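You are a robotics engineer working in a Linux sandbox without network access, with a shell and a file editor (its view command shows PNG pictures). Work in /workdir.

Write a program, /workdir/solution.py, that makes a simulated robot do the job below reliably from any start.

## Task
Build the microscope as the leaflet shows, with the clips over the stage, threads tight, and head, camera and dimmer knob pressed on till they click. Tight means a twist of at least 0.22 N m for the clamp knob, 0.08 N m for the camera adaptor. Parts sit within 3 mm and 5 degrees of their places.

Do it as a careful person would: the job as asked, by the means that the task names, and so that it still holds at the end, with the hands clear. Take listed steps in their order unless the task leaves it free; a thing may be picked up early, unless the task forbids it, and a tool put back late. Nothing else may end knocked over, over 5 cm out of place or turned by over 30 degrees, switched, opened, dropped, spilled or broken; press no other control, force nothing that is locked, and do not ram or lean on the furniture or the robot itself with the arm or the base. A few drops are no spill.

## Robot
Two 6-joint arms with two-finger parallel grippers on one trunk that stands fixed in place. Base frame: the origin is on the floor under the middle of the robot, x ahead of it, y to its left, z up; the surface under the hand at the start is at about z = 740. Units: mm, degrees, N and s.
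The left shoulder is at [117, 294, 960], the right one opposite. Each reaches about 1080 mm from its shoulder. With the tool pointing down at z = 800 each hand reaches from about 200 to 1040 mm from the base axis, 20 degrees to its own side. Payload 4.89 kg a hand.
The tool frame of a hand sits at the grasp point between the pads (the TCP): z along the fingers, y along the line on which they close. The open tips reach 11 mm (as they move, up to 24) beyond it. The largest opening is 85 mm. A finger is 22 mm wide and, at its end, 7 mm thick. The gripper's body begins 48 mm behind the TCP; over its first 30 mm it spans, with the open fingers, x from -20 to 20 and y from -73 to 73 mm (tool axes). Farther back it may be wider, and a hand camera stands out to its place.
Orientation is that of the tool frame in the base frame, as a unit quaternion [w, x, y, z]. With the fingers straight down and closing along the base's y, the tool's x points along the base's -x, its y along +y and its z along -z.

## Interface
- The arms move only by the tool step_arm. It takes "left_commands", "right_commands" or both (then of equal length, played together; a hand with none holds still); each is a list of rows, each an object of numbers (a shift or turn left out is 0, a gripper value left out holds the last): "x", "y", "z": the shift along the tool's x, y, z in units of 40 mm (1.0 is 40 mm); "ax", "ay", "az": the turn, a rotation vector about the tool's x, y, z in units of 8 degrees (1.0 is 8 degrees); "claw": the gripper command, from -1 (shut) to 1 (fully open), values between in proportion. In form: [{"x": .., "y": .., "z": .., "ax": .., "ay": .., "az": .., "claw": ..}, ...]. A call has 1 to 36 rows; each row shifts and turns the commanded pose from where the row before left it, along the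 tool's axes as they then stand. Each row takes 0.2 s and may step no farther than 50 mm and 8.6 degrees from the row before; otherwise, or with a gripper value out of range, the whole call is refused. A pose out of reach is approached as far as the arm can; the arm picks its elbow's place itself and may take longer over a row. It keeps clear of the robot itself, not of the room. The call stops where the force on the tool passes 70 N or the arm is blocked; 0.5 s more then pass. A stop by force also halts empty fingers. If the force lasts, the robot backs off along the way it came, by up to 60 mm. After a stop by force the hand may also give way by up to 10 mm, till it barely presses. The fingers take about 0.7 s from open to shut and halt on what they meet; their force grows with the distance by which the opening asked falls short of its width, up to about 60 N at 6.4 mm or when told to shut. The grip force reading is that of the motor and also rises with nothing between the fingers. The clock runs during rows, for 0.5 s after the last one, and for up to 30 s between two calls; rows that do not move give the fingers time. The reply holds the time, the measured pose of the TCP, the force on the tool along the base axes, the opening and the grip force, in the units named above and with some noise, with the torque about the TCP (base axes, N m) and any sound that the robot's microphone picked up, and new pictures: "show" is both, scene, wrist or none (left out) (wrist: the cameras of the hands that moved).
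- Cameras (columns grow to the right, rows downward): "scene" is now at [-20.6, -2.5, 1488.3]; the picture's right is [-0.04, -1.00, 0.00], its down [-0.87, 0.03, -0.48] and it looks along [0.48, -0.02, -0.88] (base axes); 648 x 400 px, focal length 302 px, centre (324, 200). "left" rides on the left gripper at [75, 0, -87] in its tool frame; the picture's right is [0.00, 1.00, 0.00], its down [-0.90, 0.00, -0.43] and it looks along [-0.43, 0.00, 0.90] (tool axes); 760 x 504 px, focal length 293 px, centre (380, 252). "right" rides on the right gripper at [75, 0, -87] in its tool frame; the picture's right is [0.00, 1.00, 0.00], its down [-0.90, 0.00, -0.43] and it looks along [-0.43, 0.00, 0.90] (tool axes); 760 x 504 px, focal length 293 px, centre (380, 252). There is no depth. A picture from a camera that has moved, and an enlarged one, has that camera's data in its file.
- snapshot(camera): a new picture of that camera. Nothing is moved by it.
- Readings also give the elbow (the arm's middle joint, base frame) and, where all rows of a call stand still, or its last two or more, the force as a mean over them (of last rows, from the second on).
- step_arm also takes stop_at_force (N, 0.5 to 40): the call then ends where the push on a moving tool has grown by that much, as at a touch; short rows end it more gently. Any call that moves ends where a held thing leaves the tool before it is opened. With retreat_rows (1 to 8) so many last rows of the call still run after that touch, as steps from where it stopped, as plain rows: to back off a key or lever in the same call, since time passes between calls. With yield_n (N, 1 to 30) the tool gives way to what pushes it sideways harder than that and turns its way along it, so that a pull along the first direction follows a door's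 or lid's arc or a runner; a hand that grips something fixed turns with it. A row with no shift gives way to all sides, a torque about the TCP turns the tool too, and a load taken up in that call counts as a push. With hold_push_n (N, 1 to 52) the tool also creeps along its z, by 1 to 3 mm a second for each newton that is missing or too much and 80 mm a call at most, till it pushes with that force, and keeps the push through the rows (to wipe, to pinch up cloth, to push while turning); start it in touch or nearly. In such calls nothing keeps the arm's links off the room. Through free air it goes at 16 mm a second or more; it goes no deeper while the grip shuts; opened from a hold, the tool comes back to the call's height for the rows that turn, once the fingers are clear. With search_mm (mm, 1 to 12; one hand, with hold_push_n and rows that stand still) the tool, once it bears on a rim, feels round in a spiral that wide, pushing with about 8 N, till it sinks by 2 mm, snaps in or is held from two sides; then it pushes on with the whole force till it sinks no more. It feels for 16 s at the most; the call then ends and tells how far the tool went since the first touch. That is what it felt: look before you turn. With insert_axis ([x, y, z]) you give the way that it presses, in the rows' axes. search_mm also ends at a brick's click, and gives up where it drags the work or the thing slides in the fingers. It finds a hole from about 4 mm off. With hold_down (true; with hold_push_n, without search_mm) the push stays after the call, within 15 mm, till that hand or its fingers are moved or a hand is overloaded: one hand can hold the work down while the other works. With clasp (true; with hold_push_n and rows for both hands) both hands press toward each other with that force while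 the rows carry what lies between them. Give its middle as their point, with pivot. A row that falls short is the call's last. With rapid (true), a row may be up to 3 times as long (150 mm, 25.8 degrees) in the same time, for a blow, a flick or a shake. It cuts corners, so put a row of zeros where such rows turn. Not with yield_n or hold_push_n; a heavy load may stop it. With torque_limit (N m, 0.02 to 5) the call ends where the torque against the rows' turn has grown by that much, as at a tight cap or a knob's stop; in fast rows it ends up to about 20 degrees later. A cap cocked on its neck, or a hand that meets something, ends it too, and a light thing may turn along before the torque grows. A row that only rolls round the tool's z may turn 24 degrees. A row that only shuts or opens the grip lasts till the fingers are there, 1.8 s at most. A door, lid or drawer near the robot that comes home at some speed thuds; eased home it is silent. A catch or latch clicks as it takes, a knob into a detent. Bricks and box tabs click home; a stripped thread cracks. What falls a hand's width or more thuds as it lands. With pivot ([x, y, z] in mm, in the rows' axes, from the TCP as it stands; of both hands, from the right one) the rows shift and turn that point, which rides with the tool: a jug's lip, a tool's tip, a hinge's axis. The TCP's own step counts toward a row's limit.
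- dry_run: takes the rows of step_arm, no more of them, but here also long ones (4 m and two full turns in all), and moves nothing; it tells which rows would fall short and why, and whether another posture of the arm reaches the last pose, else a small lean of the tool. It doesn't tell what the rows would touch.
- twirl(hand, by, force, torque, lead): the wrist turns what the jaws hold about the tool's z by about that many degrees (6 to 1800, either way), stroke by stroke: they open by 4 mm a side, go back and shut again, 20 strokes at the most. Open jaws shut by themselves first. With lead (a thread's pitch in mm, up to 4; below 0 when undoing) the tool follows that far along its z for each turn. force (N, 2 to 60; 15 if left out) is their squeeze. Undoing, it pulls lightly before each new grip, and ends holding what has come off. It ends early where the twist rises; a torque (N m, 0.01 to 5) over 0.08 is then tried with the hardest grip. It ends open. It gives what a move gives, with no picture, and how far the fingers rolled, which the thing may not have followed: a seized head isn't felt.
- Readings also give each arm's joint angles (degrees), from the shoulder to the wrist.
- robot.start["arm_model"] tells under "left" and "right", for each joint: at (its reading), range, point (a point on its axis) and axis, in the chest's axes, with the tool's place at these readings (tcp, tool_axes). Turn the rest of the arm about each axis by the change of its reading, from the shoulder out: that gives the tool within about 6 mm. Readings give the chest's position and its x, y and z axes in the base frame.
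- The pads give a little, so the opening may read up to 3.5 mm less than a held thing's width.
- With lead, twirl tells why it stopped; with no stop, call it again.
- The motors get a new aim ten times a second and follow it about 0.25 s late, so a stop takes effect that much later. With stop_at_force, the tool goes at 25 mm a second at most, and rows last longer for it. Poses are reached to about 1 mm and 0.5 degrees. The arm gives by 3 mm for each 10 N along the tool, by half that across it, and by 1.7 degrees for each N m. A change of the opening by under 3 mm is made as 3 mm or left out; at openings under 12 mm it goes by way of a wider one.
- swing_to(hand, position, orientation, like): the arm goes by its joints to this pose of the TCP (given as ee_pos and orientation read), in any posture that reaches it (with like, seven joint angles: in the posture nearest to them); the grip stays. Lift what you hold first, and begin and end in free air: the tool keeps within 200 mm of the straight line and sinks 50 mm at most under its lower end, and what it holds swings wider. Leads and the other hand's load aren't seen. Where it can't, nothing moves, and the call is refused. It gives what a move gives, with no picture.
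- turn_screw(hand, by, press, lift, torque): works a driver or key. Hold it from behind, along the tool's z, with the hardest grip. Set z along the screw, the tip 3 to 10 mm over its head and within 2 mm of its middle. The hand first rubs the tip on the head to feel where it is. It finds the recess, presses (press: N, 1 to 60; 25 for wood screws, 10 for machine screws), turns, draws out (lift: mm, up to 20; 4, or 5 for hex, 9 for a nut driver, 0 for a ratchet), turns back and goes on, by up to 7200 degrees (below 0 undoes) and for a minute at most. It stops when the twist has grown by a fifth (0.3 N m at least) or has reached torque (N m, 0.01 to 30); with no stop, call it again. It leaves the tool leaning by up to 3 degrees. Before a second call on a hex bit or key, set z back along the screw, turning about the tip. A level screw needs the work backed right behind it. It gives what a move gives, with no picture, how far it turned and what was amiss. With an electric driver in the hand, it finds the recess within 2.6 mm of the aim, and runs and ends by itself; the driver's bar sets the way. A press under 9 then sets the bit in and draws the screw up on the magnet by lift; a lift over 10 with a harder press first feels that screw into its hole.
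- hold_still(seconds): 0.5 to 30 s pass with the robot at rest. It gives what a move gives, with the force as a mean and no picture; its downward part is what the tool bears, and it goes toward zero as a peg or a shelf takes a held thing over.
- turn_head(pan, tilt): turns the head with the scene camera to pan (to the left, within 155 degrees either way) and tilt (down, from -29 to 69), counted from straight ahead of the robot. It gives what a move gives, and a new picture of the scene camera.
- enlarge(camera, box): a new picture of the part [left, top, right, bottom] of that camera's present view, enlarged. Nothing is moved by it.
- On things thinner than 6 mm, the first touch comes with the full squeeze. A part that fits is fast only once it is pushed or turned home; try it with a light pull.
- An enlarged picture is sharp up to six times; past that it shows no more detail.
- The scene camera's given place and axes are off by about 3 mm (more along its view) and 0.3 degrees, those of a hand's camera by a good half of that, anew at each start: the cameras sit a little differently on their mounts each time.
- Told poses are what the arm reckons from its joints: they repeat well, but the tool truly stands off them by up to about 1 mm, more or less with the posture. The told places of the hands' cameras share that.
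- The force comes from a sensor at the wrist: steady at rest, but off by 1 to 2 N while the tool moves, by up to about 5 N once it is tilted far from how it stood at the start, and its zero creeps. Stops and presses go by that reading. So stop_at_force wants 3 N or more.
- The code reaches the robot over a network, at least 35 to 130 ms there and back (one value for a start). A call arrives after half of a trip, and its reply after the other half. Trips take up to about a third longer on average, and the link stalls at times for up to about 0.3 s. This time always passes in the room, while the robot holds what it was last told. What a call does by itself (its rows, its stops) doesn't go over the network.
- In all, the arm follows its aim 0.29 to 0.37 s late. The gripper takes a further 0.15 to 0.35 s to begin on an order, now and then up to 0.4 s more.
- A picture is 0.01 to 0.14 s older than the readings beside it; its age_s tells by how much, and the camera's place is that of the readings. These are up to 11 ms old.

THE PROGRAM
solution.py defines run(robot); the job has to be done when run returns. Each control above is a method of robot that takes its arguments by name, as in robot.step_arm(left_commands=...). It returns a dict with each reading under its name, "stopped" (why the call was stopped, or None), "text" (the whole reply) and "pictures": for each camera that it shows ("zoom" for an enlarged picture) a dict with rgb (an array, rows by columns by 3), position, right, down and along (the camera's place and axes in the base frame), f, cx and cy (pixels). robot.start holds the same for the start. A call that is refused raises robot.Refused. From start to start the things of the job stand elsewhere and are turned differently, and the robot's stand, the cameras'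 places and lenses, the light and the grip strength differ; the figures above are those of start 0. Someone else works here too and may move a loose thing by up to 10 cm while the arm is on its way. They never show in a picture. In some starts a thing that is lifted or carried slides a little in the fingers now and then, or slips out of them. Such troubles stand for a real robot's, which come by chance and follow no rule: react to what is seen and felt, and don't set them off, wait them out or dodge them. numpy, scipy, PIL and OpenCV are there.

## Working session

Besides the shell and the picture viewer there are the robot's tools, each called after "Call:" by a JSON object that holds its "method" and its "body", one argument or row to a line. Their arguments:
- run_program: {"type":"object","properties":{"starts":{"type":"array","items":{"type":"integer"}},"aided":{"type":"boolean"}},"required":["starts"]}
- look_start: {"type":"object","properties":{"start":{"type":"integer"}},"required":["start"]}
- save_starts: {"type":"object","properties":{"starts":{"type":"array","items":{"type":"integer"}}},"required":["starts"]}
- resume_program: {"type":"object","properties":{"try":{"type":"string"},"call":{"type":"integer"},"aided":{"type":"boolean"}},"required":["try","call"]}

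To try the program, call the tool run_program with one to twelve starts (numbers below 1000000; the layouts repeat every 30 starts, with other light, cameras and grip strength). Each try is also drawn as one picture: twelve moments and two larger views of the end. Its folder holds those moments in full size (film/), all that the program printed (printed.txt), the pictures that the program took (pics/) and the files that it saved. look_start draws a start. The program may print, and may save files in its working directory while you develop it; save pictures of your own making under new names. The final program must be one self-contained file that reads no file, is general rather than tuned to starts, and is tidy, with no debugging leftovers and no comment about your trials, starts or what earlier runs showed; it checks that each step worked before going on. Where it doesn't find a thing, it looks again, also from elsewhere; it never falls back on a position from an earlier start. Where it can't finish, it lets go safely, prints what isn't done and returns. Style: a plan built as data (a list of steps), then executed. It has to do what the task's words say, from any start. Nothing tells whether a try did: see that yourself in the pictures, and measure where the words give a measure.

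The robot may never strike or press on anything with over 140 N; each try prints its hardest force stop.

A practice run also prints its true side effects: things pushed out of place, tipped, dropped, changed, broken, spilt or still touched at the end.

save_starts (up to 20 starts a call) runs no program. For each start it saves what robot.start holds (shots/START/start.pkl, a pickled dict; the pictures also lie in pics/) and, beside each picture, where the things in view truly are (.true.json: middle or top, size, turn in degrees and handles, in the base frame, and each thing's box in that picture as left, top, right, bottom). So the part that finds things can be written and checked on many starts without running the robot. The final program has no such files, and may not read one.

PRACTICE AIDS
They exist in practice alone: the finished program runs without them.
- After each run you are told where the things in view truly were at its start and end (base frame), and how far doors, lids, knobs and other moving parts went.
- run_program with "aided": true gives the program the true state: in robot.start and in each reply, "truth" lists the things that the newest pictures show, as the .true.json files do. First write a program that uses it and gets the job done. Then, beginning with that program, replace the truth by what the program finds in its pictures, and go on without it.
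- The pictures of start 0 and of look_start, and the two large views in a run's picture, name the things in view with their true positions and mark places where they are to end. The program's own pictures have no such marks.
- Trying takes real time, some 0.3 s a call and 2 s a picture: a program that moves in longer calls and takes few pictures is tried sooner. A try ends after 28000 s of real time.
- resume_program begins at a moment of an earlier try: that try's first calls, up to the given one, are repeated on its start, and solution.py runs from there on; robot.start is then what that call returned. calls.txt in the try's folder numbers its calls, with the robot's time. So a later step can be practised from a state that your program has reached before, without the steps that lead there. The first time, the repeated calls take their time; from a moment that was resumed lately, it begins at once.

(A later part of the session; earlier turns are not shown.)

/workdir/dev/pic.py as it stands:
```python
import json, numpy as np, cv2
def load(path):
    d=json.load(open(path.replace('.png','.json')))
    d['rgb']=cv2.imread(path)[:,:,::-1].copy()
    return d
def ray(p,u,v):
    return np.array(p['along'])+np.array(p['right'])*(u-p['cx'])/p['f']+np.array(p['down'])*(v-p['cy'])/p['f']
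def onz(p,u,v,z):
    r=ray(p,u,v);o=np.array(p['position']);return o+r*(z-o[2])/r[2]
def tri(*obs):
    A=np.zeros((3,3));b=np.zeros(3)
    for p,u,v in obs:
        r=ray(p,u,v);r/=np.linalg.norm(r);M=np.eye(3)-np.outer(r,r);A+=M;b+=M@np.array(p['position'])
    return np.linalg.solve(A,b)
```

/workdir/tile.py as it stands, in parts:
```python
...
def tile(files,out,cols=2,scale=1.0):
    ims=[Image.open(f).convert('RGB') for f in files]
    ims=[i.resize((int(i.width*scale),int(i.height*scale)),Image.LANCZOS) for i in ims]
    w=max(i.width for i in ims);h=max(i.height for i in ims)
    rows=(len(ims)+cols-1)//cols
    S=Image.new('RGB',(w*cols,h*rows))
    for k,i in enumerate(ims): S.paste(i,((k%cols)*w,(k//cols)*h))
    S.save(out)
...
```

```bash
cd /workdir; cat > src/a_geo.py <<'EOF'
import itertools
import math
from dataclasses import dataclass, field

import cv2
import numpy as np
from scipy import ndimage
from scipy.spatial import ConvexHull, cKDTree
from scipy.spatial.transform import Rotation

# ---------------------------------------------------------------------------
# Geometry: poses are 4 x 4 matrices, lengths mm, angles degrees
# ---------------------------------------------------------------------------

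X, Y, Z = np.eye(3)


def unit(v):
    v = np.asarray(v, float)
    return v / np.maximum(np.linalg.norm(v, axis=-1, keepdims=True), 1e-12)


def pose(rotation=None, position=(0, 0, 0)):
    T = np.eye(4)
    if rotation is not None:
        T[:3, :3] = rotation
    T[:3, 3] = position
    return T


def shift(x=0.0, y=0.0, z=0.0):
    return pose(None, (x, y, z))


def turn(axis, degrees):
    return pose(Rotation.from_rotvec(unit(axis) * math.radians(degrees)).as_matrix())


def moved(T, by):
    """T shifted by a vector in the outer frame."""
    return pose(T[:3, :3], T[:3, 3] + by)


def turned(T, rotation, about):
    """T turned in the outer frame about a point."""
    R = rotation[:3, :3]
    return pose(R @ T[:3, :3], R @ (T[:3, 3] - about) + about)


def inverse(T):
    return pose(T[:3, :3].T, -T[:3, :3].T @ T[:3, 3])


def apply(T, points):
    """Points through one pose, or through a stack of poses."""
    points = np.asarray(points, float)
    if T.ndim == 2:
        return points @ T[:3, :3].T + T[:3, 3]
    return points @ T[:, :3, :3].transpose(0, 2, 1) + T[:, None, :3, 3]


def rotvec(R):
    return Rotation.from_matrix(R[..., :3, :3]).as_rotvec(degrees=True)


def angle(a, b):
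    return math.degrees(math.acos(np.clip(unit(a) @ unit(b), -1, 1)))


def align(a, b):
    """The smallest turn that takes direction a to direction b."""
    axis = np.cross(unit(a), unit(b))
    if np.linalg.norm(axis) < 1e-9:
        axis = np.cross(a, X if abs(unit(a)[0]) < 0.9 else Y)
    return turn(axis, angle(a, b))


def heading(v):
    return math.degrees(math.atan2(v[1], v[0]))


def bearing(degrees):
    return np.array([math.cos(math.radians(degrees)), math.sin(math.radians(degrees)), 0.0])


def wrap(degrees, period=360.0):
    return (degrees + period / 2) % period - period / 2


def gap(A, B):
    """Distance and angle between two poses."""
    return (float(np.linalg.norm(A[:3, 3] - B[:3, 3])),
            float(np.linalg.norm(rotvec(A[:3, :3].T @ B[:3, :3]))))


def frame(z, y, position=(0, 0, 0)):
    """The pose with this z axis and its y axis as near to y as it can be."""
    z = unit(z)
    x = unit(np.cross(y, z))
    return pose(np.column_stack([x, np.cross(z, x), z]), position)


def between(A, B, fractions):
    """Poses on the straight way from A to B."""
    s = np.asarray(fractions, float)[:, None]
    out = np.tile(np.eye(4), (len(s), 1, 1))
    out[:, :3, 3] = A[:3, 3] + s * (B[:3, 3] - A[:3, 3])
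    way = rotvec(A[:3, :3].T @ B[:3, :3])
    out[:, :3, :3] = A[:3, :3] @ Rotation.from_rotvec(s * way, degrees=True).as_matrix()
    return out

EOF
cat > dev/e1.py <<'EOF'

def tool(r,h):
    q=r[h+"_orientation"]; return pose(Rotation.from_quat([q[1],q[2],q[3],q[0]]).as_matrix(), r[h+"_ee_pos"])
class A:
    def __init__(s,robot,h):
        s.robot=robot;s.h=h;s.aim=tool(robot.start,h);s.now=s.aim.copy();s.r=robot.start
    def rows(s,poses):
        out=[]
        for P in poses:
            D=inverse(s.aim)@P;w=rotvec(D)/8;d=D[:3,3]/40
            out.append(dict(x=d[0],y=d[1],z=d[2],ax=w[0],ay=w[1],az=w[2]));s.aim=P
        return [{k:float(v) for k,v in o.items()} for o in out]
    def go(s,*Ts,claw=None,step=45,**kw):
        P=[];cur=s.aim
        for T in Ts:
            d,a=gap(cur,T);n=max(1,math.ceil(max(d/step,a/8.3)));P+=list(between(cur,T,np.arange(1,n+1)/n));cur=T
        rows=s.rows(P)
        if claw is not None: rows[0]["claw"]=claw; rows+=[{}]*3
        for i in range(0,len(rows),36):
            r=s.robot.step_arm(**{s.h+"_commands":rows[i:i+36]},**kw);s.r=r;s.now=tool(r,s.h)
            if r["stopped"]:
                print("stopped",r["stopped"]);s.aim=s.now.copy();break
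        return r
    def err(s): return np.round(s.now[:3,3]-s.aim[:3,3],2),np.round(rotvec(s.now[:3,:3]@s.aim[:3,:3].T),2)
    def zoom(s,pt,size):
        T=s.now@CAM;c=apply(inverse(T),pt);f=s.robot.start["pictures"][s.h]["f"]
        u=380+f*c[0]/c[2];v=252+f*c[1]/c[2];hh=max(f*size/c[2]/2,42);hw=hh*760/504
        return s.robot.enlarge(camera=s.h,box=[float(max(0,u-hw)),float(max(0,v-hh)),float(min(760,u+hw)),float(min(504,v+hh))])
CAM=pose(np.array([[0,1,0],[-.9026,0,-.4304],[-.4304,0,.9026]]).T,(75,0,-87))
def down(yaw,pos=(0,0,0)): return frame(-Z,bearing(yaw+90),pos)
def view(pt,yaw,tilt,dist,off=12):
    """tool pose: camera looks at pt; tool leaning by tilt (towards horizontal)"""
    T=down(yaw)@turn(Y,-tilt)
    C=T@CAM; d=C[:3,2]*math.cos(math.radians(off))-C[:3,1]*math.sin(math.radians(off))
    return moved(T,np.array(pt)-d*dist-C[:3,3])
EOF
cat > dev/x.py <<'EOF'
import pickle
def run(robot):
    L=A(robot,"left");R=A(robot,"right");log=[]
    def shot(a,name,pt,size,views):
        for yaw,tilt,dist in views:
            T=view(pt,yaw,tilt,dist)
            up=lambda T:pose(T[:3,:3],[T[0,3],T[1,3],max(T[2,3],1010)])
            mid=[]
            a.go(up(a.aim),up(T),T)
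            r=a.zoom(pt,size);log.append((name,r["pictures"]["zoom"],a.now))
            print(name,yaw,tilt,*a.err(),np.round(a.r[a.h+"_joint angles"]))
    V=[(-70,0,200),(0,0,200),(0,25,200),(70,20,200)]
    R.go(down(0,(400,-480,1100)))
    for name,pt,size in [("plate",(235,138,756),80),("clip",(433,148,756),65),("clipB",(275,337,752),65),("long",(256,37,770),70),("short",(363,282,758),60),("ring",(467,230,764),160),
          ("focus",(468,303,768),160),("washer",(215,233,752),55),("zoom",(335,184,787),110),("knob",(352,338,760),60),("holder",(262,255,756),110)]:
        shot(L,name,pt,size,[(-110,15,220),(-70,0,220),(-20,0,220)] if pt[0]<300 else [(-90,22,220),(-60,0,220),(0,0,220),(-20,22,220)])
    L.go(moved(L.aim,[0,0,100]),down(0,(400,400,1100)))
    for name,pt,size in [("tube",(595,-197,769),60),("piece",(355,-93,768),60),("cup",(434,-231,759),55),("dimmer",(600,-149,757),45),("head",(505,-141,780),130),("adaptor",(598,-255,762),60),("camera",(412,-90,770),65),("holders",(345,-235,752),150),
          ("pin",(338,-29,778),45),("stage",(392,22,774),130),("base",(420,22,774),240)]:
        shot(R,name,pt,size,[(90,22,220),(60,0,220),(0,0,220),(20,22,220)] if name!="base" else [(90,10,330),(0,0,330)])
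    shot(R,"column",(487,22,890),90,[(90,22,220),(0,0,220),(20,25,220)])
    R.go(moved(R.aim,[0,0,60]))
    for y in (-45,50,140):
      shot(R,"leaf",(600,y,795),110,[(0,10,260)])
    pickle.dump(log,open("log.pkl","wb"))
    print("."*1500)
EOF
cat src/a_geo.py dev/e1.py dev/x.py > solution.py
```

```text
(no output)
```

Call:
{"method": "run_program", "body": {
  "starts": [0]
}}

```text
start 0: the program ran to its end; ended at 293 s after 177 calls; force stops 0; side effects: none; picture: runs/005_start0/film.png
truly, at the start (base frame, mm): stage plate middle [235.0, 138.0, 756.0], turned -40.0 degrees; stage clip middle [275.0, 337.0, 752.0], turned -12.0 degrees; stage clip middle [433.0, 148.0, 756.0], turned -145.0 degrees; long spacer middle [256.0, 37.0, 770.0], turned 83.0 degrees; short spacer middle [363.0, 282.0, 758.0], turned 93.0 degrees; ring light middle [467.0, 230.0, 764.0], turned -90.0 degrees; focus arm middle [468.0, 303.0, 768.0], turned -90.0 degrees; column washer middle [215.0, 233.0, 752.0], turned -160.0 degrees; zoom body middle [335.0, 184.0, 787.0], turned -157.0 degrees; eye tube middle [253.0, -288.0, 769.0], turned 129.0 degrees; eyepiece middle [355.0, -93.0, 768.0], turned 174.0 degrees; eye cup middle [434.0, -231.0, 759.0], turned 93.0 degrees; eye tube middle [595.0, -197.0, 769.0], turned -166.0 degrees; eyepiece middle [285.0, -202.0, 768.0], turned -143.0 degrees; eye cup middle [535.0, -272.0, 759.0], turned 157.0 degrees; dimmer knob middle [600.0, -149.0, 757.0], turned 22.0 degrees
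truly, at the end (base frame, mm): stage plate middle [235.0, 138.0, 756.0], turned -40.0 degrees; stage clip middle [275.0, 337.0, 752.0], turned -12.0 degrees; stage clip middle [433.0, 148.0, 756.0], turned -145.0 degrees; long spacer middle [256.0, 37.0, 770.0], turned 83.0 degrees; short spacer middle [363.0, 282.0, 758.0], turned 93.0 degrees; ring light middle [467.0, 230.0, 764.0], turned -90.0 degrees; focus arm middle [468.0, 303.0, 768.0], turned -90.0 degrees; column washer middle [215.0, 233.0, 752.0], turned -160.0 degrees; zoom body middle [335.0, 184.0, 787.0], turned -157.0 degrees; eye tube middle [253.0, -288.0, 769.0], turned 129.0 degrees; eyepiece middle [355.0, -93.0, 768.0], turned 174.0 degrees; eye cup middle [434.0, -231.0, 759.0], turned 93.0 degrees; eye tube middle [595.0, -197.0, 769.0], turned -166.0 degrees; eyepiece middle [285.0, -202.0, 768.0], turned -143.0 degrees; eye cup middle [535.0, -272.0, 759.0], turned 157.0 degrees; dimmer knob middle [600.0, -149.0, 757.0], turned 22.0 degrees
   8.   0. 124. 142.  71. -60.]
stage 60 0 [ 2.07  0.8  14.48] [-0.11  0.2  -0.25] [ 40.  18.   0. 104. 122.  90. -20.]
stage 0 0 [ 1.43  1.1  14.68] [ 0.    0.23 -0.11] [ 38.  17.   0. 106. 122.  90.  38.]
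stage 20 22 [ 1.36  1.16 15.36] [-0.18  0.21 -0.56] [ 44.   9.   0. 125. 154.  99.  23.]
base 90 10 [ 1.8   0.98 14.22] [-0.1   0.18 -0.23] [ 30.   3.   0. 107. 115.  81. -60.]
base 0 0 [ 1.3   1.   14.62] [-0.23  0.34 -0.46] [ 37.  11.   0.  96. 106.  90.  38.]
column 90 22 [ 2.    1.   14.86] [ 0.02  0.25 -0.45] [ 23.   8.   0. 103. 120.  70. -65.]
column 0 0 [ 0.83  0.8  14.38] [-0.34  0.23 -0.34] [ 32.  19.   0.  84. 103.  90.  33.]
column 20 25 [ 1.75  0.91 14.47] [-0.1  -0.1  -0.33] [ 37.   5.   0. 111. 141.  97.  16.]
leaf 0 10 [ 0.98  0.3  14.52] [-0.07  0.24 -0.47] [ 25.  20.   0.  95. 123.  94.  25.]
leaf 0 10 [ 1.58  0.1  14.02] [ 0.04  0.13 -0.46] [ 33.  28.   0.  83. 119.  95.  33.]
leaf 0 10 [ 1.98  0.7  14.32] [ 0.03  0.13 -0.34] [ 39.  36.   0.  69. 113.  96.  39.]
............................................................................................................................................................................................................................................................................................................................................................................................................................................................................................................................................................................................................................................................................................................................................................................................................................................................................................................................................................................................................................................................................................................................................................................................................................................................................................................................................................................................................................................................................................................................................................
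```

```bash
cd /workdir; cut -c1-150 runs/005_start0/printed.txt | awk 'NR<=12 || NR%4==0 || /stopped/' | head -50
cat > dev/show1.py <<'EOF'
import sys,pickle,numpy as np,cv2
log=pickle.load(open('/workdir/runs/005_start0/log.pkl','rb'))
names=sys.argv[2].split(',');sc=float(sys.argv[3]) if len(sys.argv)>3 else 1
rows=[]
for n in names:
    ims=[l[1]['rgb'][:,128:632] for l in log if l[0]==n]
    while len(ims)<4: ims.append(ims[0]*0)
    rows.append(np.hstack(ims))
im=np.vstack(rows); im=cv2.resize(im,None,fx=sc,fy=sc,interpolation=cv2.INTER_AREA)
cv2.imwrite(sys.argv[1],im[:,:,::-1])
EOF
python3 dev/show1.py tmp/a.png clip,clipB,adaptor,tube 0.8
```

```text
plate -110 15 [-0.92  0.01  0.78] [ 0.15  0.08 -0.39] [ 20. -21.   0. 148. 127.  75. -90.]
plate -70 0 [-0.49  0.54  0.08] [ 0.03 -0.16 -0.05] [ 37. -10.   0. 140. 130.  90. -33.]
plate -20 0 [-0.34  0.69 -0.02] [-0.09  0.13  0.08] [ 33. -10.   0. 141. 130.  90.  13.]
clip -90 22 [-0.4   0.6   0.36] [-0.1   0.24 -0.05] [  3.   1.   0. 135. 137.  68. -87.]
clip -60 0 [-0.33 -0.3   0.08] [ 0.26 -0.02 -0.26] [ 21.   9.   0. 122. 130.  90. -39.]
clip 0 0 [-0.17 -0.2  -0.62] [-0.11 -0.11 -0.23] [ 18.   9.   0. 122. 131.  90.  18.]
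clip -20 22 [-0.44  0.44  0.06] [0.26 0.18 0.1 ] [ 19.  -0.   0. 144. 165.  90.  -1.]
clipB -110 15 [-0.02  0.71  0.68] [-0.15  0.19  0.02] [ -31.  -36.    0.  152.  103.   80. -142.]
clipB -70 0 [-0.49  0.44  0.48] [ 0.04  0.25 -0.05] [ -8. -33.   0. 153. 119.  90. -78.]
clipB -20 0 [-0.54  0.89  0.08] [-0.11  0.02 -0.04] [-11. -31.   0. 152. 121.  90. -31.]
long -110 15 [-0.12  0.41  0.48] [ 0.07  0.05 -0.13] [ 35.  -5.   0. 136. 135.  76. -75.]
long -70 0 [-0.19  0.14 -0.32] [ 0.07  0.09 -0.21] [ 46.   4.   0. 125. 129.  90. -24.]
short 0 0 [ 0.33  0.2  -0.52] [ 0.    0.23 -0.23] [  1. -10.   0. 140. 130.  90.   0.]
ring 0 0 [ 0.23  0.   17.78] [ 0.23 -0.   -0.11] [  7.   5.   0. 122. 126.  90.   7.]
focus 0 0 [ 1.03  0.4  18.18] [0.   0.23 0.11] [ -2.   1.   0. 124. 126.  90.  -2.]
washer -20 0 [ 0.56 -0.21 74.48] [ 0.06  0.34 -0.04] [ 17. -36.   0. 142. 106.  90.  -3.]
zoom -20 22 [ 0.76 -0.46 74.76] [0.38 0.16 0.12] [ 19. -34.   0. 144. 132.  90.  -1.]
knob -20 22 [ 0.76 -0.26 74.56] [ 0.33  0.17 -0.24] [-32. -56.   0. 151. 109.  73. -50.]
tube 90 22 [-0.1   0.9   0.66] [ 0.35  0.17 -0.05] [ -3.  17.   0. 112. 127.  68. -93.]
piece 90 22 [-0.6   1.    0.76] [-0.06  0.08  0.02] [ 14.  -6.   0. 140. 140.  69. -75.]
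cup 90 22 [-0.1   0.4   0.96] [0.1  0.08 0.02] [ -10.   -4.    0.  137.  129.   68. -100.]
dimmer 90 22 [0.2  0.6  0.26] [ 0.02 -0.16 -0.03] [  2.  20.   0. 110. 131.  68. -88.]
head 90 22 [-0.4   0.4   0.56] [-0.06  0.27 -0.11] [  4.   8.   0. 123. 131.  68. -86.]
adaptor 90 22 [-0.6  -0.1  -0.14] [ 0.02  0.03 -0.16] [  -9.   16.    0.  113.  126.   68. -100.]
camera 90 22 [ 0.4   1.1  -0.34] [-0.16  0.21 -0.21] [ 12.   1.   0. 133. 139.  69. -76.]
holders 90 22 [0.   0.8  0.76] [-0.16  0.36 -0.18] [ -13.  -20.    0.  148.  123.   69. -104.]
pin 90 22 [ 0.5   1.3  15.36] [ 0.   -0.11 -0.27] [ 25.  -4.   0. 134. 141.  70. -63.]
stage 90 22 [ 1.1   1.   15.46] [-0.4   0.29 -0.19] [ 28.   8.   0. 124. 142.  71. -60.]
base 90 10 [ 1.8   0.98 14.22] [-0.1   0.18 -0.23] [ 30.   3.   0. 107. 115.  81. -60.]
column 20 25 [ 1.75  0.91 14.47] [-0.1  -0.1  -0.33] [ 37.   5.   0. 111. 141.  97.  16.]
......................................................................................................................................................
```

View /workdir/tmp/a.png

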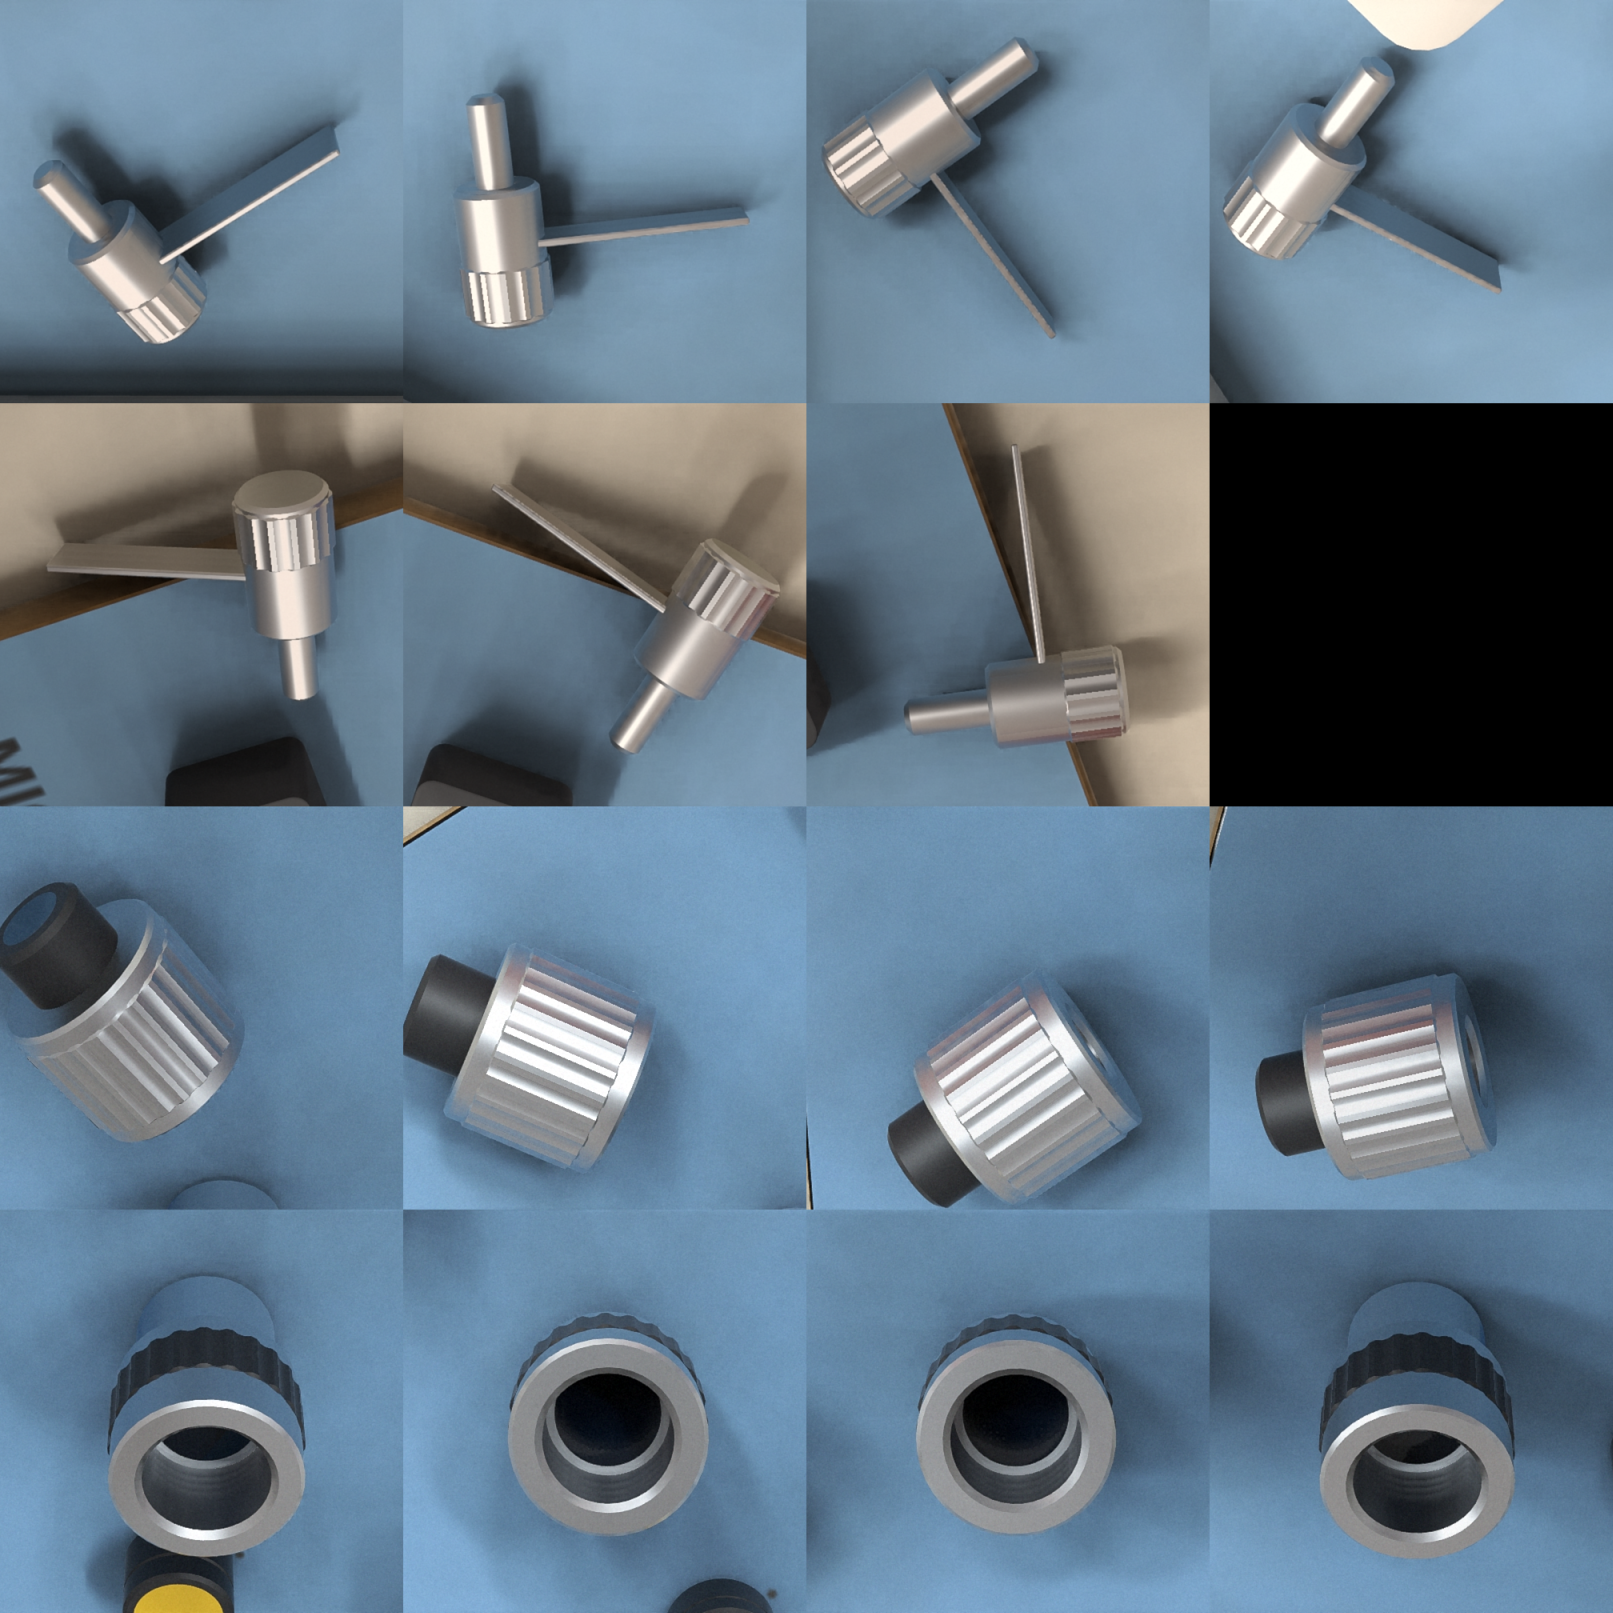

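```bash
cd /workdir; python3 dev/show1.py tmp/a.png piece,cup,dimmer,camera,pin,column 0.62; python3 dev/show1.py tmp/b.png ring,focus,zoom,head,stage 0.75;
```

```text
(no output)
```

View /workdir/tmp/a.png

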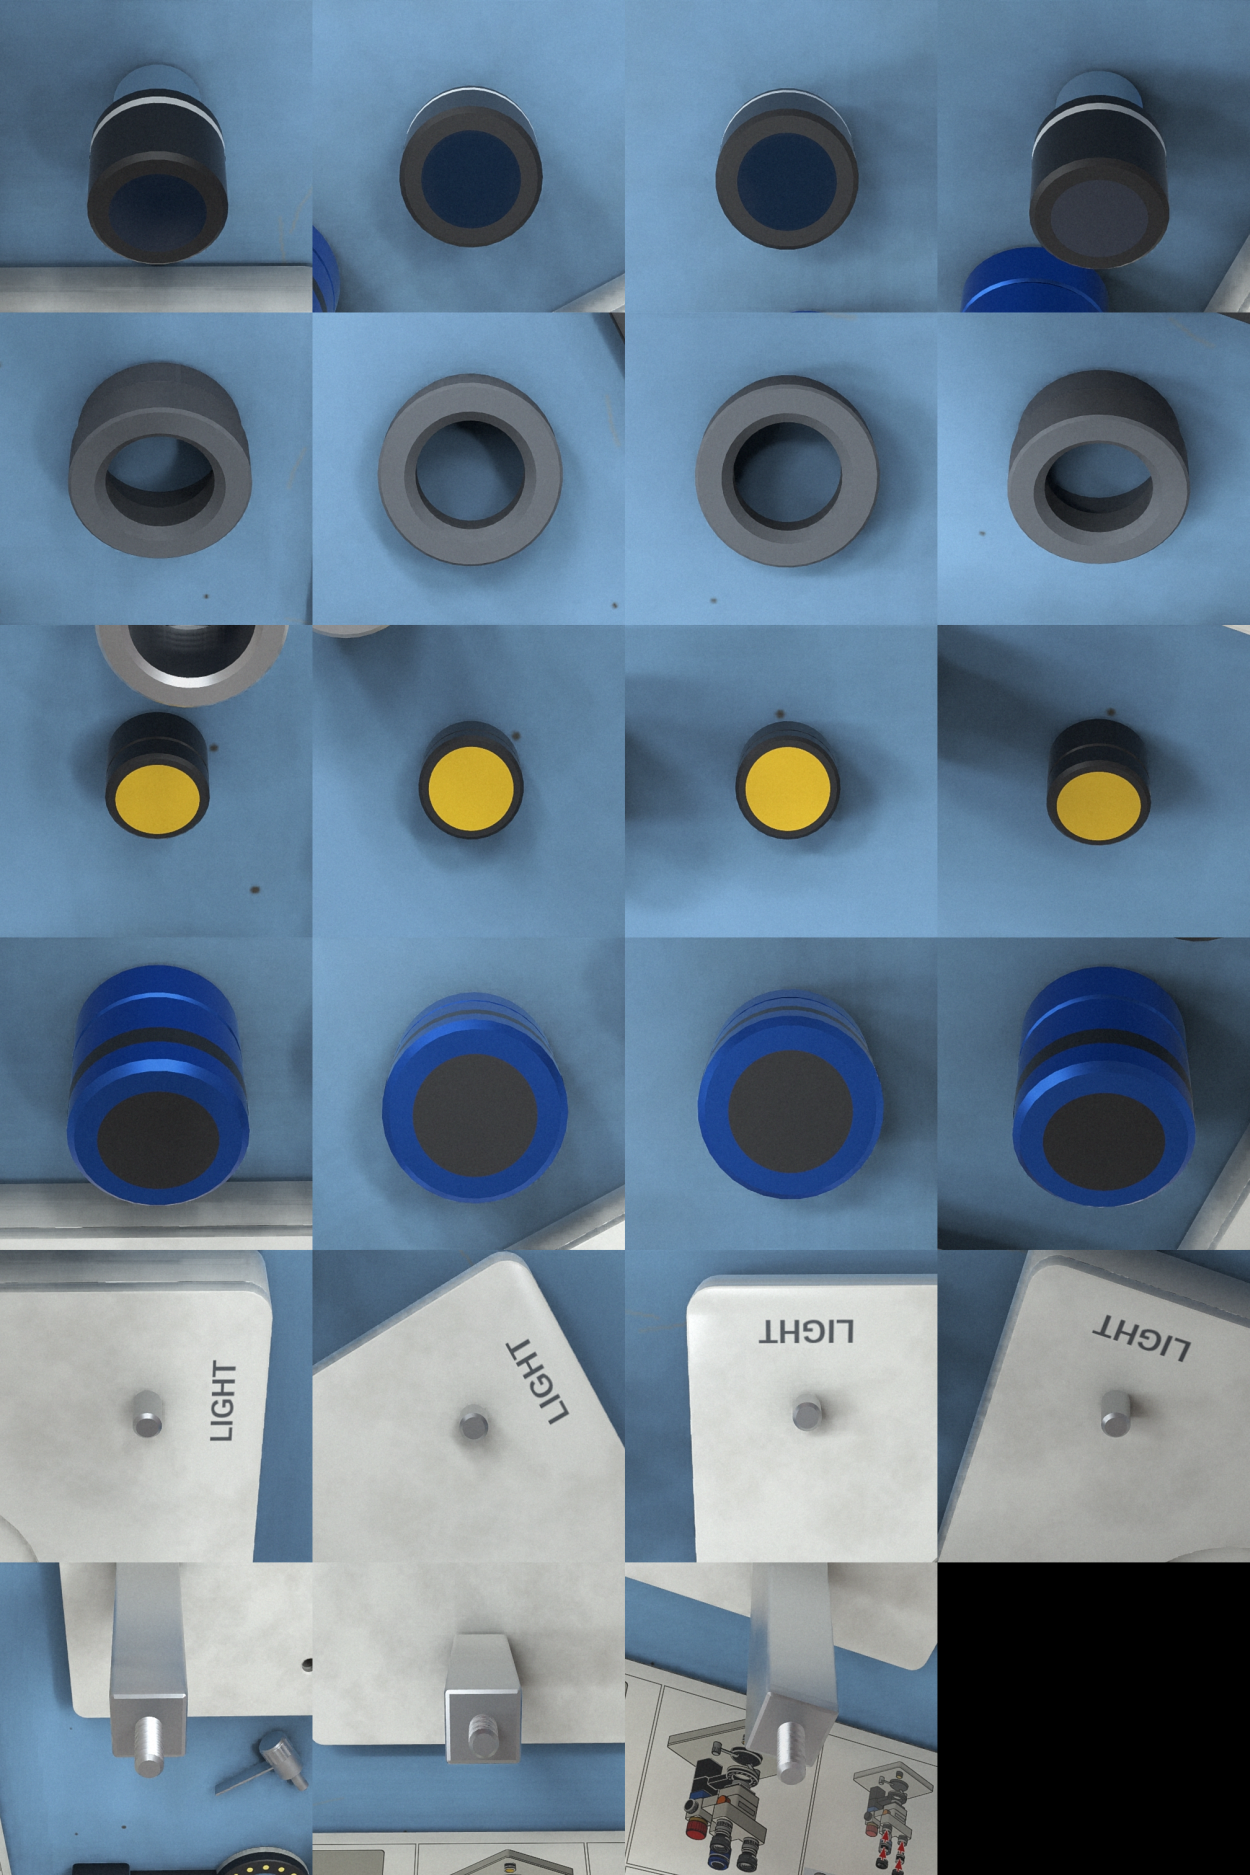

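View /workdir/tmp/b.png

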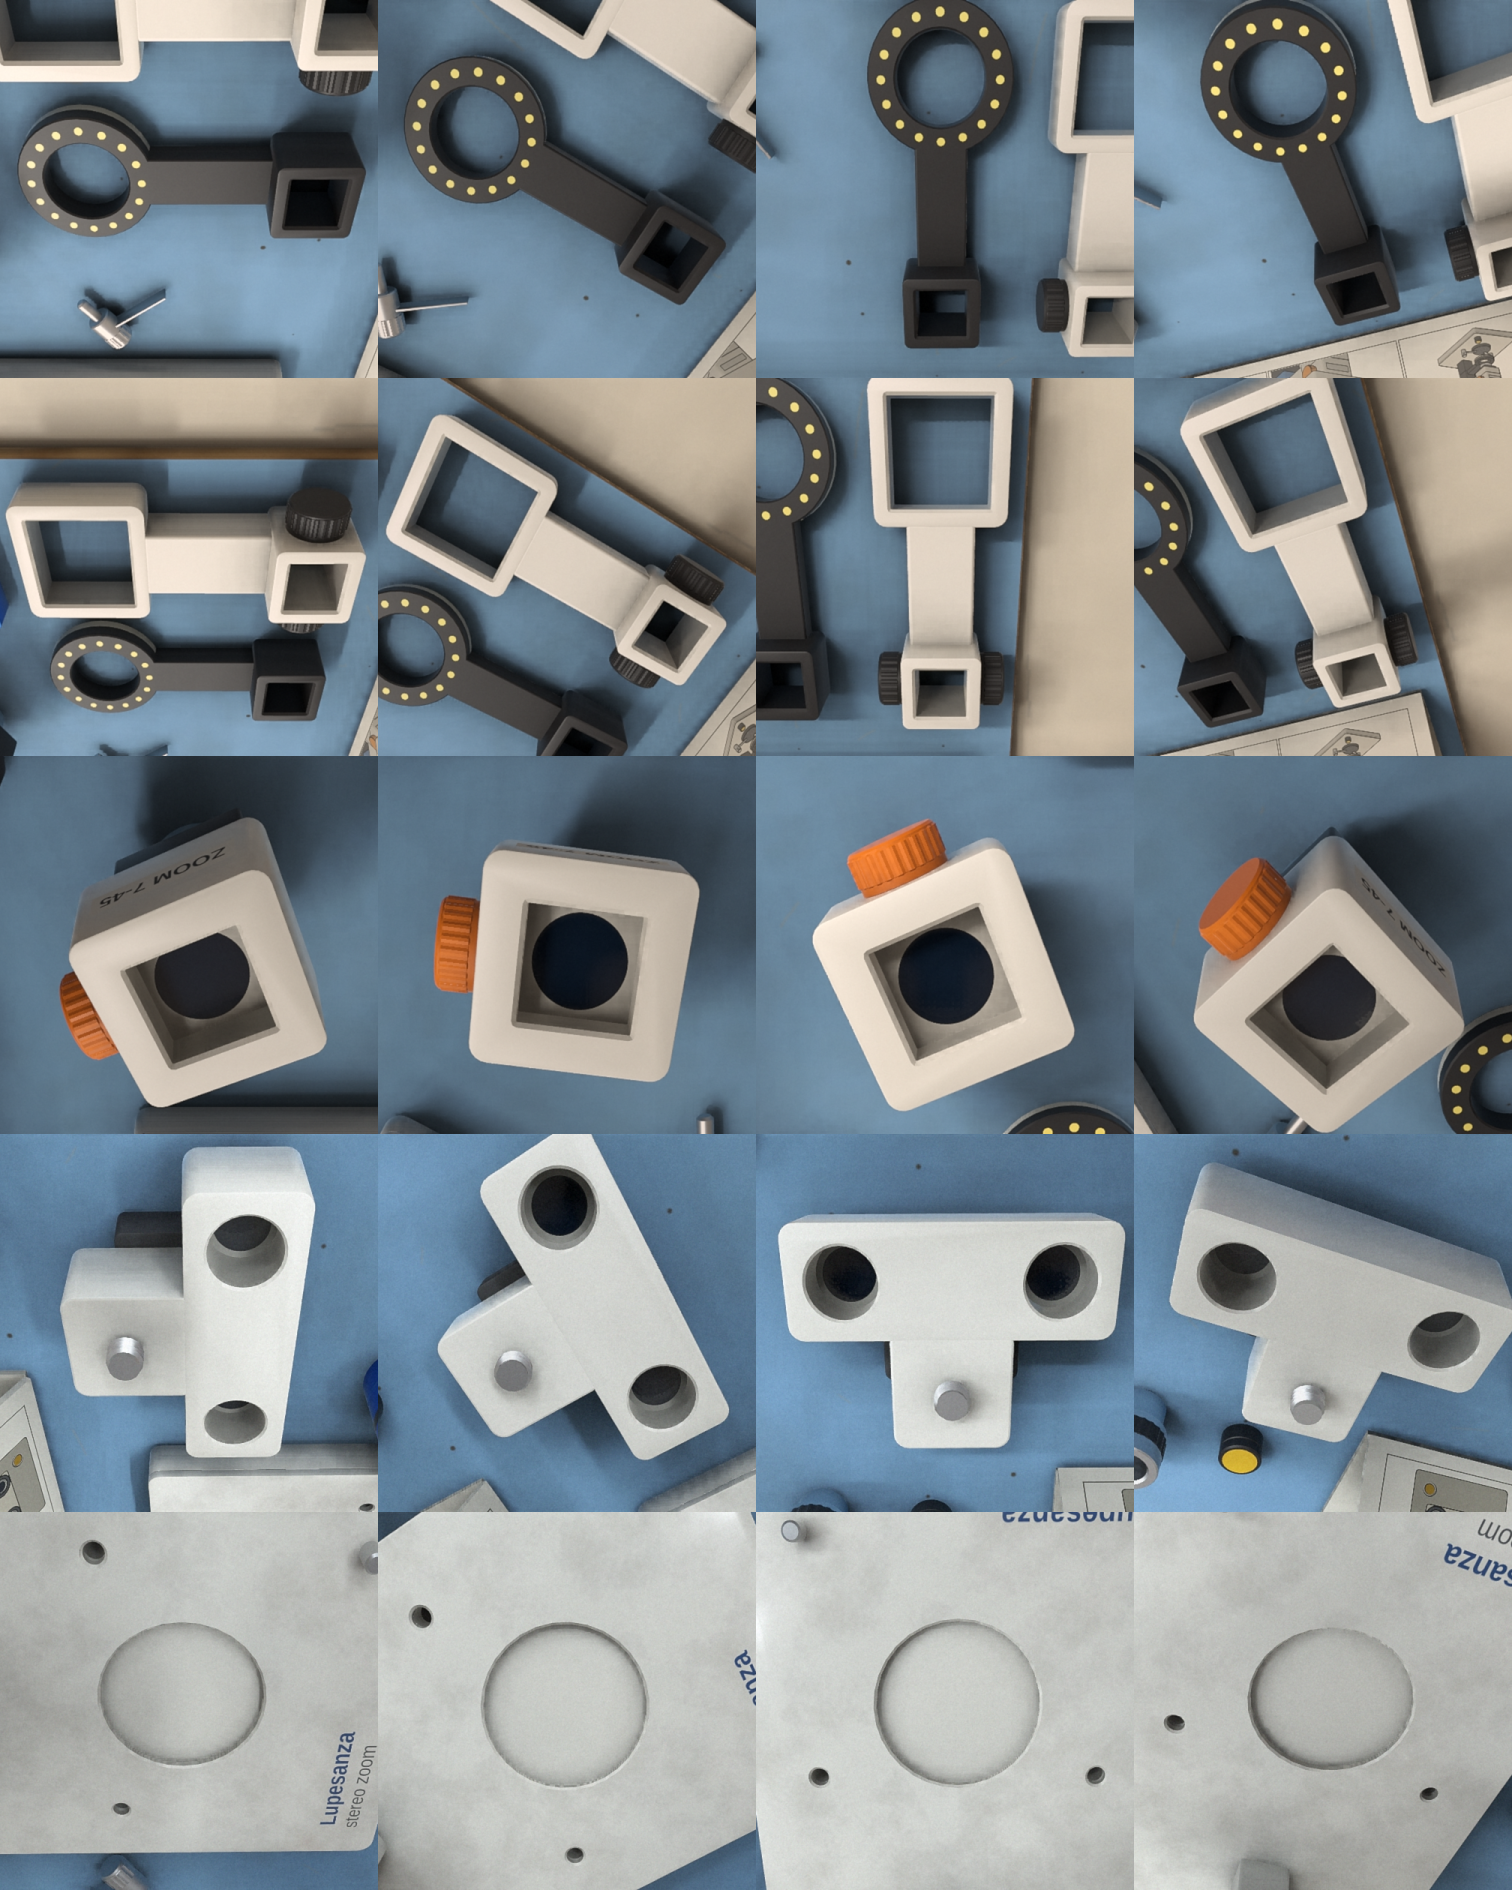

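```bash
cd /workdir; python3 dev/show1.py tmp/a.png plate,long,short,washer,knob,holders 0.5; python3 - <<'EOF'
import pickle,numpy as np,cv2
log=pickle.load(open('/workdir/runs/005_start0/log.pkl','rb'))
ims=[l[1]['rgb'][::-1,::-1] for l in log if l[0]=='leaf']
cv2.imwrite('tmp/b.png',np.hstack(ims[::-1])[:,380:,::-1])
EOF
```

```text
(no output)
```

View /workdir/tmp/a.png

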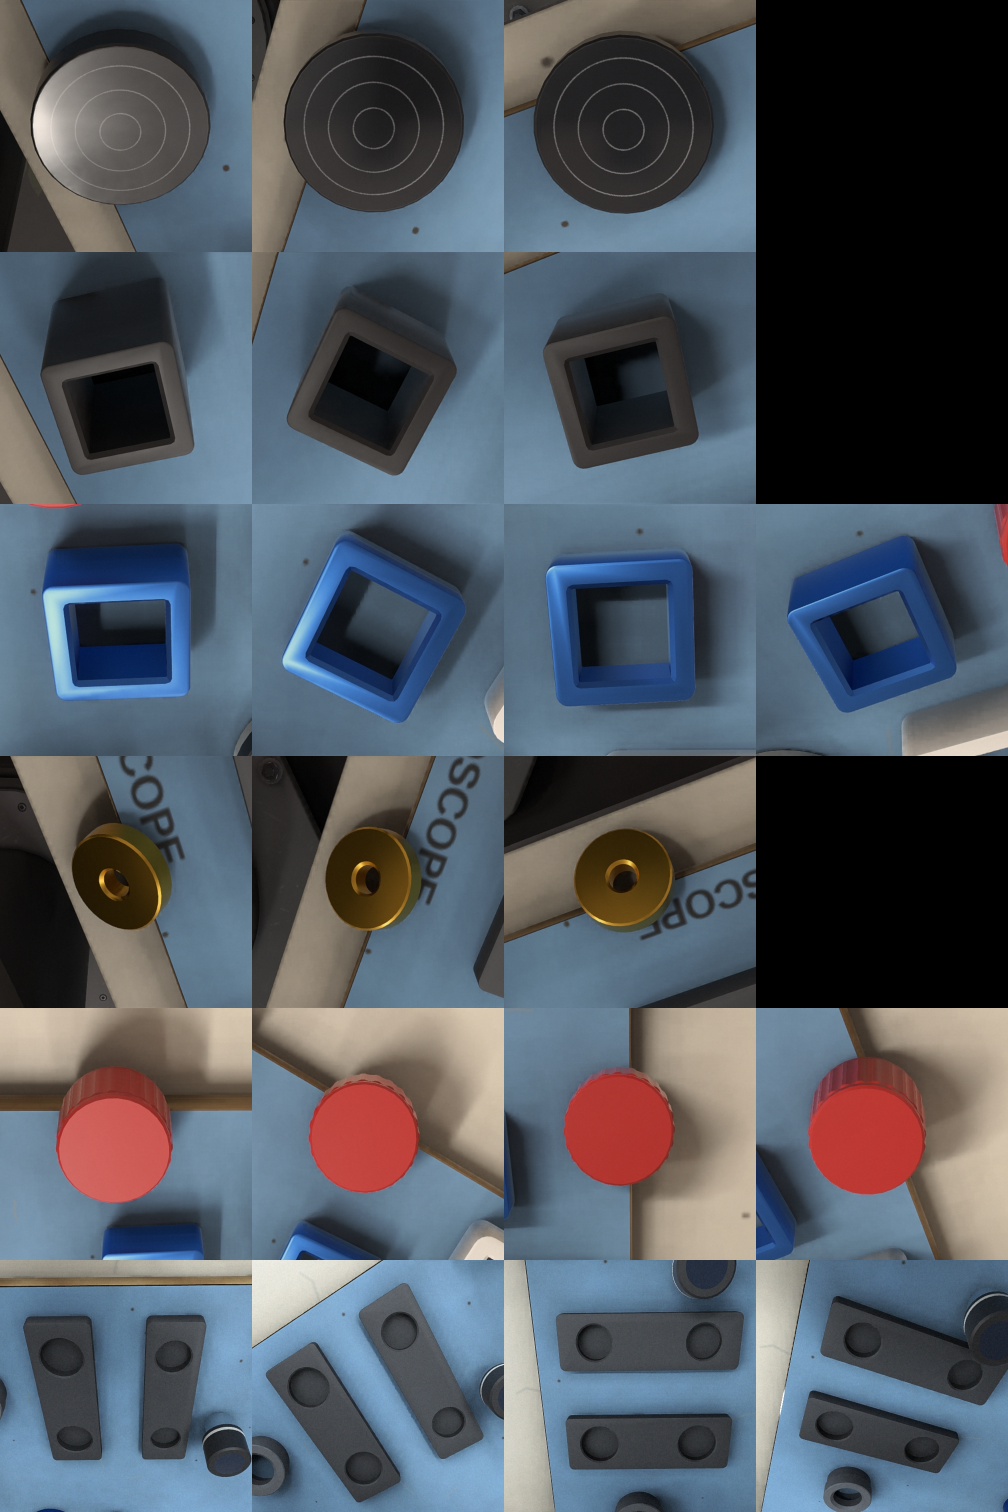

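View /workdir/tmp/b.png

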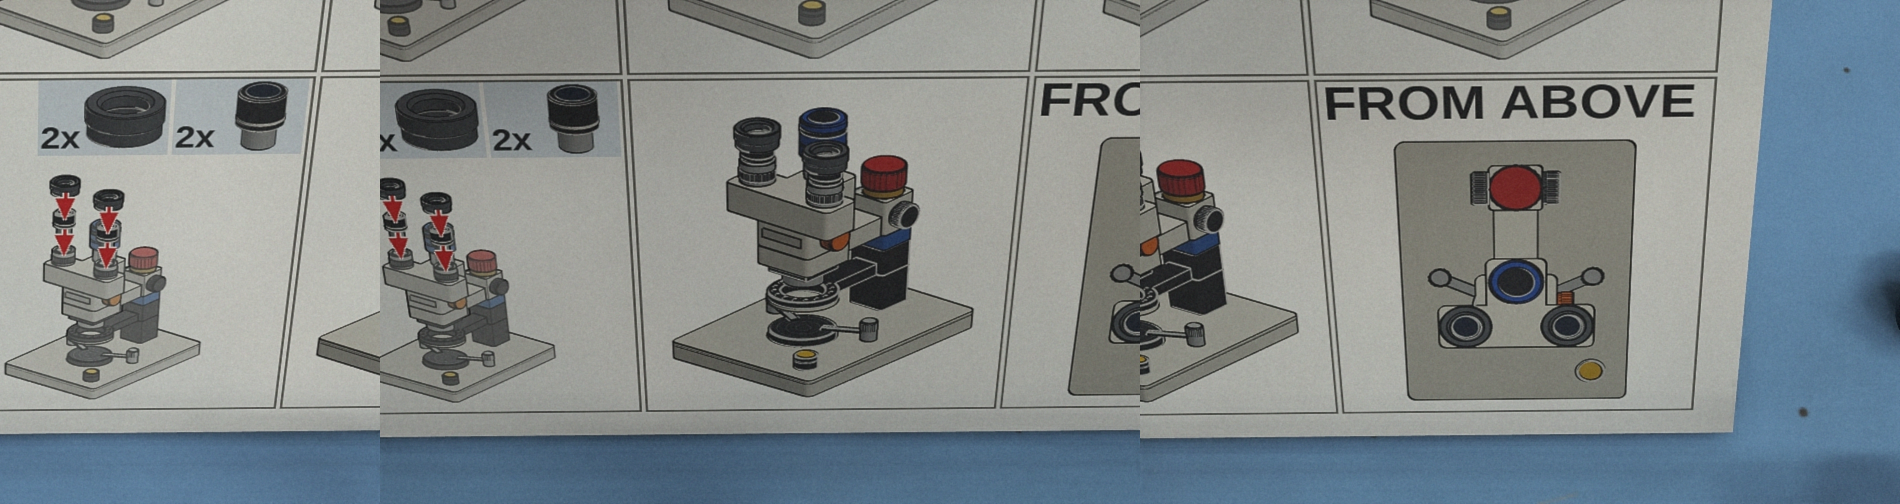

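```bash
cd /workdir; python3 - <<'EOF'
import sys; sys.path.insert(0,'dev')
from pic import *
import pickle
np.set_printoptions(precision=1,suppress=True)
log=pickle.load(open('/workdir/runs/005_start0/log.pkl','rb'))
g=lambda n:[l[1] for l in log if l[0]==n]
def T(n,sc,row,*pts):
    W=504*sc
    return tri(*[(g(n)[k],(u-k*W)/sc+128,(v-row*W)/sc) for k,(u,v) in enumerate(pts)])
print('knob top',T('knob',.5,4,(114,1150),(364,1140),(618,1130),(866,1141)))
print('camera top',T('camera',.62,3,(158,1140),(475,1114),(790,1111),(1104,1141)))
print('pin top',T('pin',.62,4,(148,1426),(474,1427),(806,1416),(1116,1424)))
print('stud top',T('column',.62,5,(149,1768),(484,1745),(790,1776)))
print('dimmer top',T('dimmer',.62,2,(157,799),(471,788),(787,789),(1098,806)))
print('head stud',T('head',.75,3,(125,1365),(512,1376),(952,1406),(1306,1410)))
print('head h1',T('head',.75,3,(247,1251),(558,1207),(841,1281),(1237,1276)))
print('head h2',T('head',.75,3,(235,1422),(663,1396),(1061,1280),(1444,1339)))
print('stage',T('stage',.75,4,(181,1693),(565,1704),(957,1701),(1331,1697)))
print('holeR',T('stage',.75,4,(93,1552),(421,1616),(819,1776),(1174,1723)))
print('holeL',T('stage',.75,4,(121,1808),(574,1855),(1095,1775),(1428,1794)))
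EOF
```

```text
knob top [348.8 334.1 764.5]
camera top [410.8 -87.8 784. ]
pin top [338.8 -23.5 778.1]
stud top [488.8  26.5 909.1]
dimmer top [ 599.  -147.9  762.7]
head stud [ 525.5 -138.6  800.5]
head h1 [ 487.3 -173.8  792.2]
head h2 [ 487.1 -104.2  791.8]
stage [393.4  26.2 763.8]
holeR [419.4 -24.7 769.1]
holeL [419.3  77.2 768.8]
```

```bash
cd /workdir; python3 - <<'EOF'
s=open('dev/e1.py').read()
s=s.replace("        P=[];cur=s.aim\n","        if gap(s.aim,s.now)[0]>2.5: s.aim=s.now.copy()\n        P=[];cur=s.aim\n")
s=s.replace("    def err(s)","    def grip(s,w,n=6):\n        r=s.robot.step_arm(**{s.h+'_commands':[{'claw':w/42.5-1}]+[{}]*n});s.r=r;s.now=tool(r,s.h);return r[s.h+'_opening'],r[s.h+'_gripper_force']\n    def err(s)")
open('dev/e1.py','w').write(s)
EOF
cat > dev/x.py <<'EOF'
import pickle
def reach(w): return 11+math.sqrt(57.5**2-(w/2-5.7)**2)-44
def run(robot):
    L=A(robot,"left");R=A(robot,"right");log=[];f=open("log.txt","w")
    P=np.array([420,0,1060.])
    def show(H,C,sg,name,xy,yaw,w,tip,size,dz):
        G=down(yaw,(xy[0],xy[1],tip+reach(w)))
        up=moved(G,[0,0,1000-G[2,3]])
        H.go(up,claw=min(85,w+14)/42.5-1);H.go(moved(G,[0,0,20]));H.go(G,step=10)
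        o=H.grip(max(0,w-8));print(name,o,H.r[H.h+"_force"],file=f)
        H.go(moved(G,[0,0,20]),step=8);H.go(up)
        for roll,tilt in ((0,38),(90,38),(0,95)):
            T=turned(down(roll,P),turn(X,-sg*tilt),P)
            H.go(T);pt=apply(H.now,[0,0,dz])
            r=C.zoom(pt,size);log.append((name,r["pictures"]["zoom"],H.now,C.now))
        print(name,H.r[H.h+"_opening"],H.r[H.h+"_force"],file=f)
        H.go(down(0,P),up,moved(G,[0,0,15]));H.go(moved(G,[0,0,1]),step=5);H.grip(min(85,w+14));H.go(up)
    R.go(down(0,(400,-300,1150)));R.go(view(P+[0,0,-5],90,34,230,8))
    L.go(down(0,(420,250,1060)))
    for w in (85,50,20):
      L.grip(w)
      for roll in (0,90):
        T=turned(down(roll,P),turn(X,-38),P);L.go(T);r=robot.snapshot(camera="right");log.append(("grip",r["pictures"]["right"],L.now,R.now))
        if roll==0: r=robot.snapshot(camera="left");log.append(("own",r["pictures"]["left"],L.now,L.now))
    L.go(down(0,P))
    for a in [("plate",(235,138),0,56,756,80,10),("long",(256,37),-7,34,778,70,25),("ring",(520.5,230),90,34,768,180,10),("zoom",(339,186),23-90,54,808,110,35),("knob",(348,334),0,36,757,60,15)]:
        show(L,R,1,*a)
    L.go(down(0,(400,300,1150)));R.go(down(0,(400,-300,1150)));L.go(view(P+[0,0,-5],-90,34,230,8))
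    for a in [("tube",(595,-197),90,28,778,60,28),("piece",(355,-93),0,26,777,60,28),("cup",(434,-231),0,35,760,55,20),("dimmer",(600,-149),90,20,758,45,20),("head",(524,-139),0,42,778,130,25),("camera",(411,-88),90,36,774,65,25)]:
        show(R,L,-1,*a)
    pickle.dump(log,open("log.pkl","wb"))
EOF
cat src/a_geo.py dev/e1.py dev/x.py > solution.py
```

```text
(no output)
```

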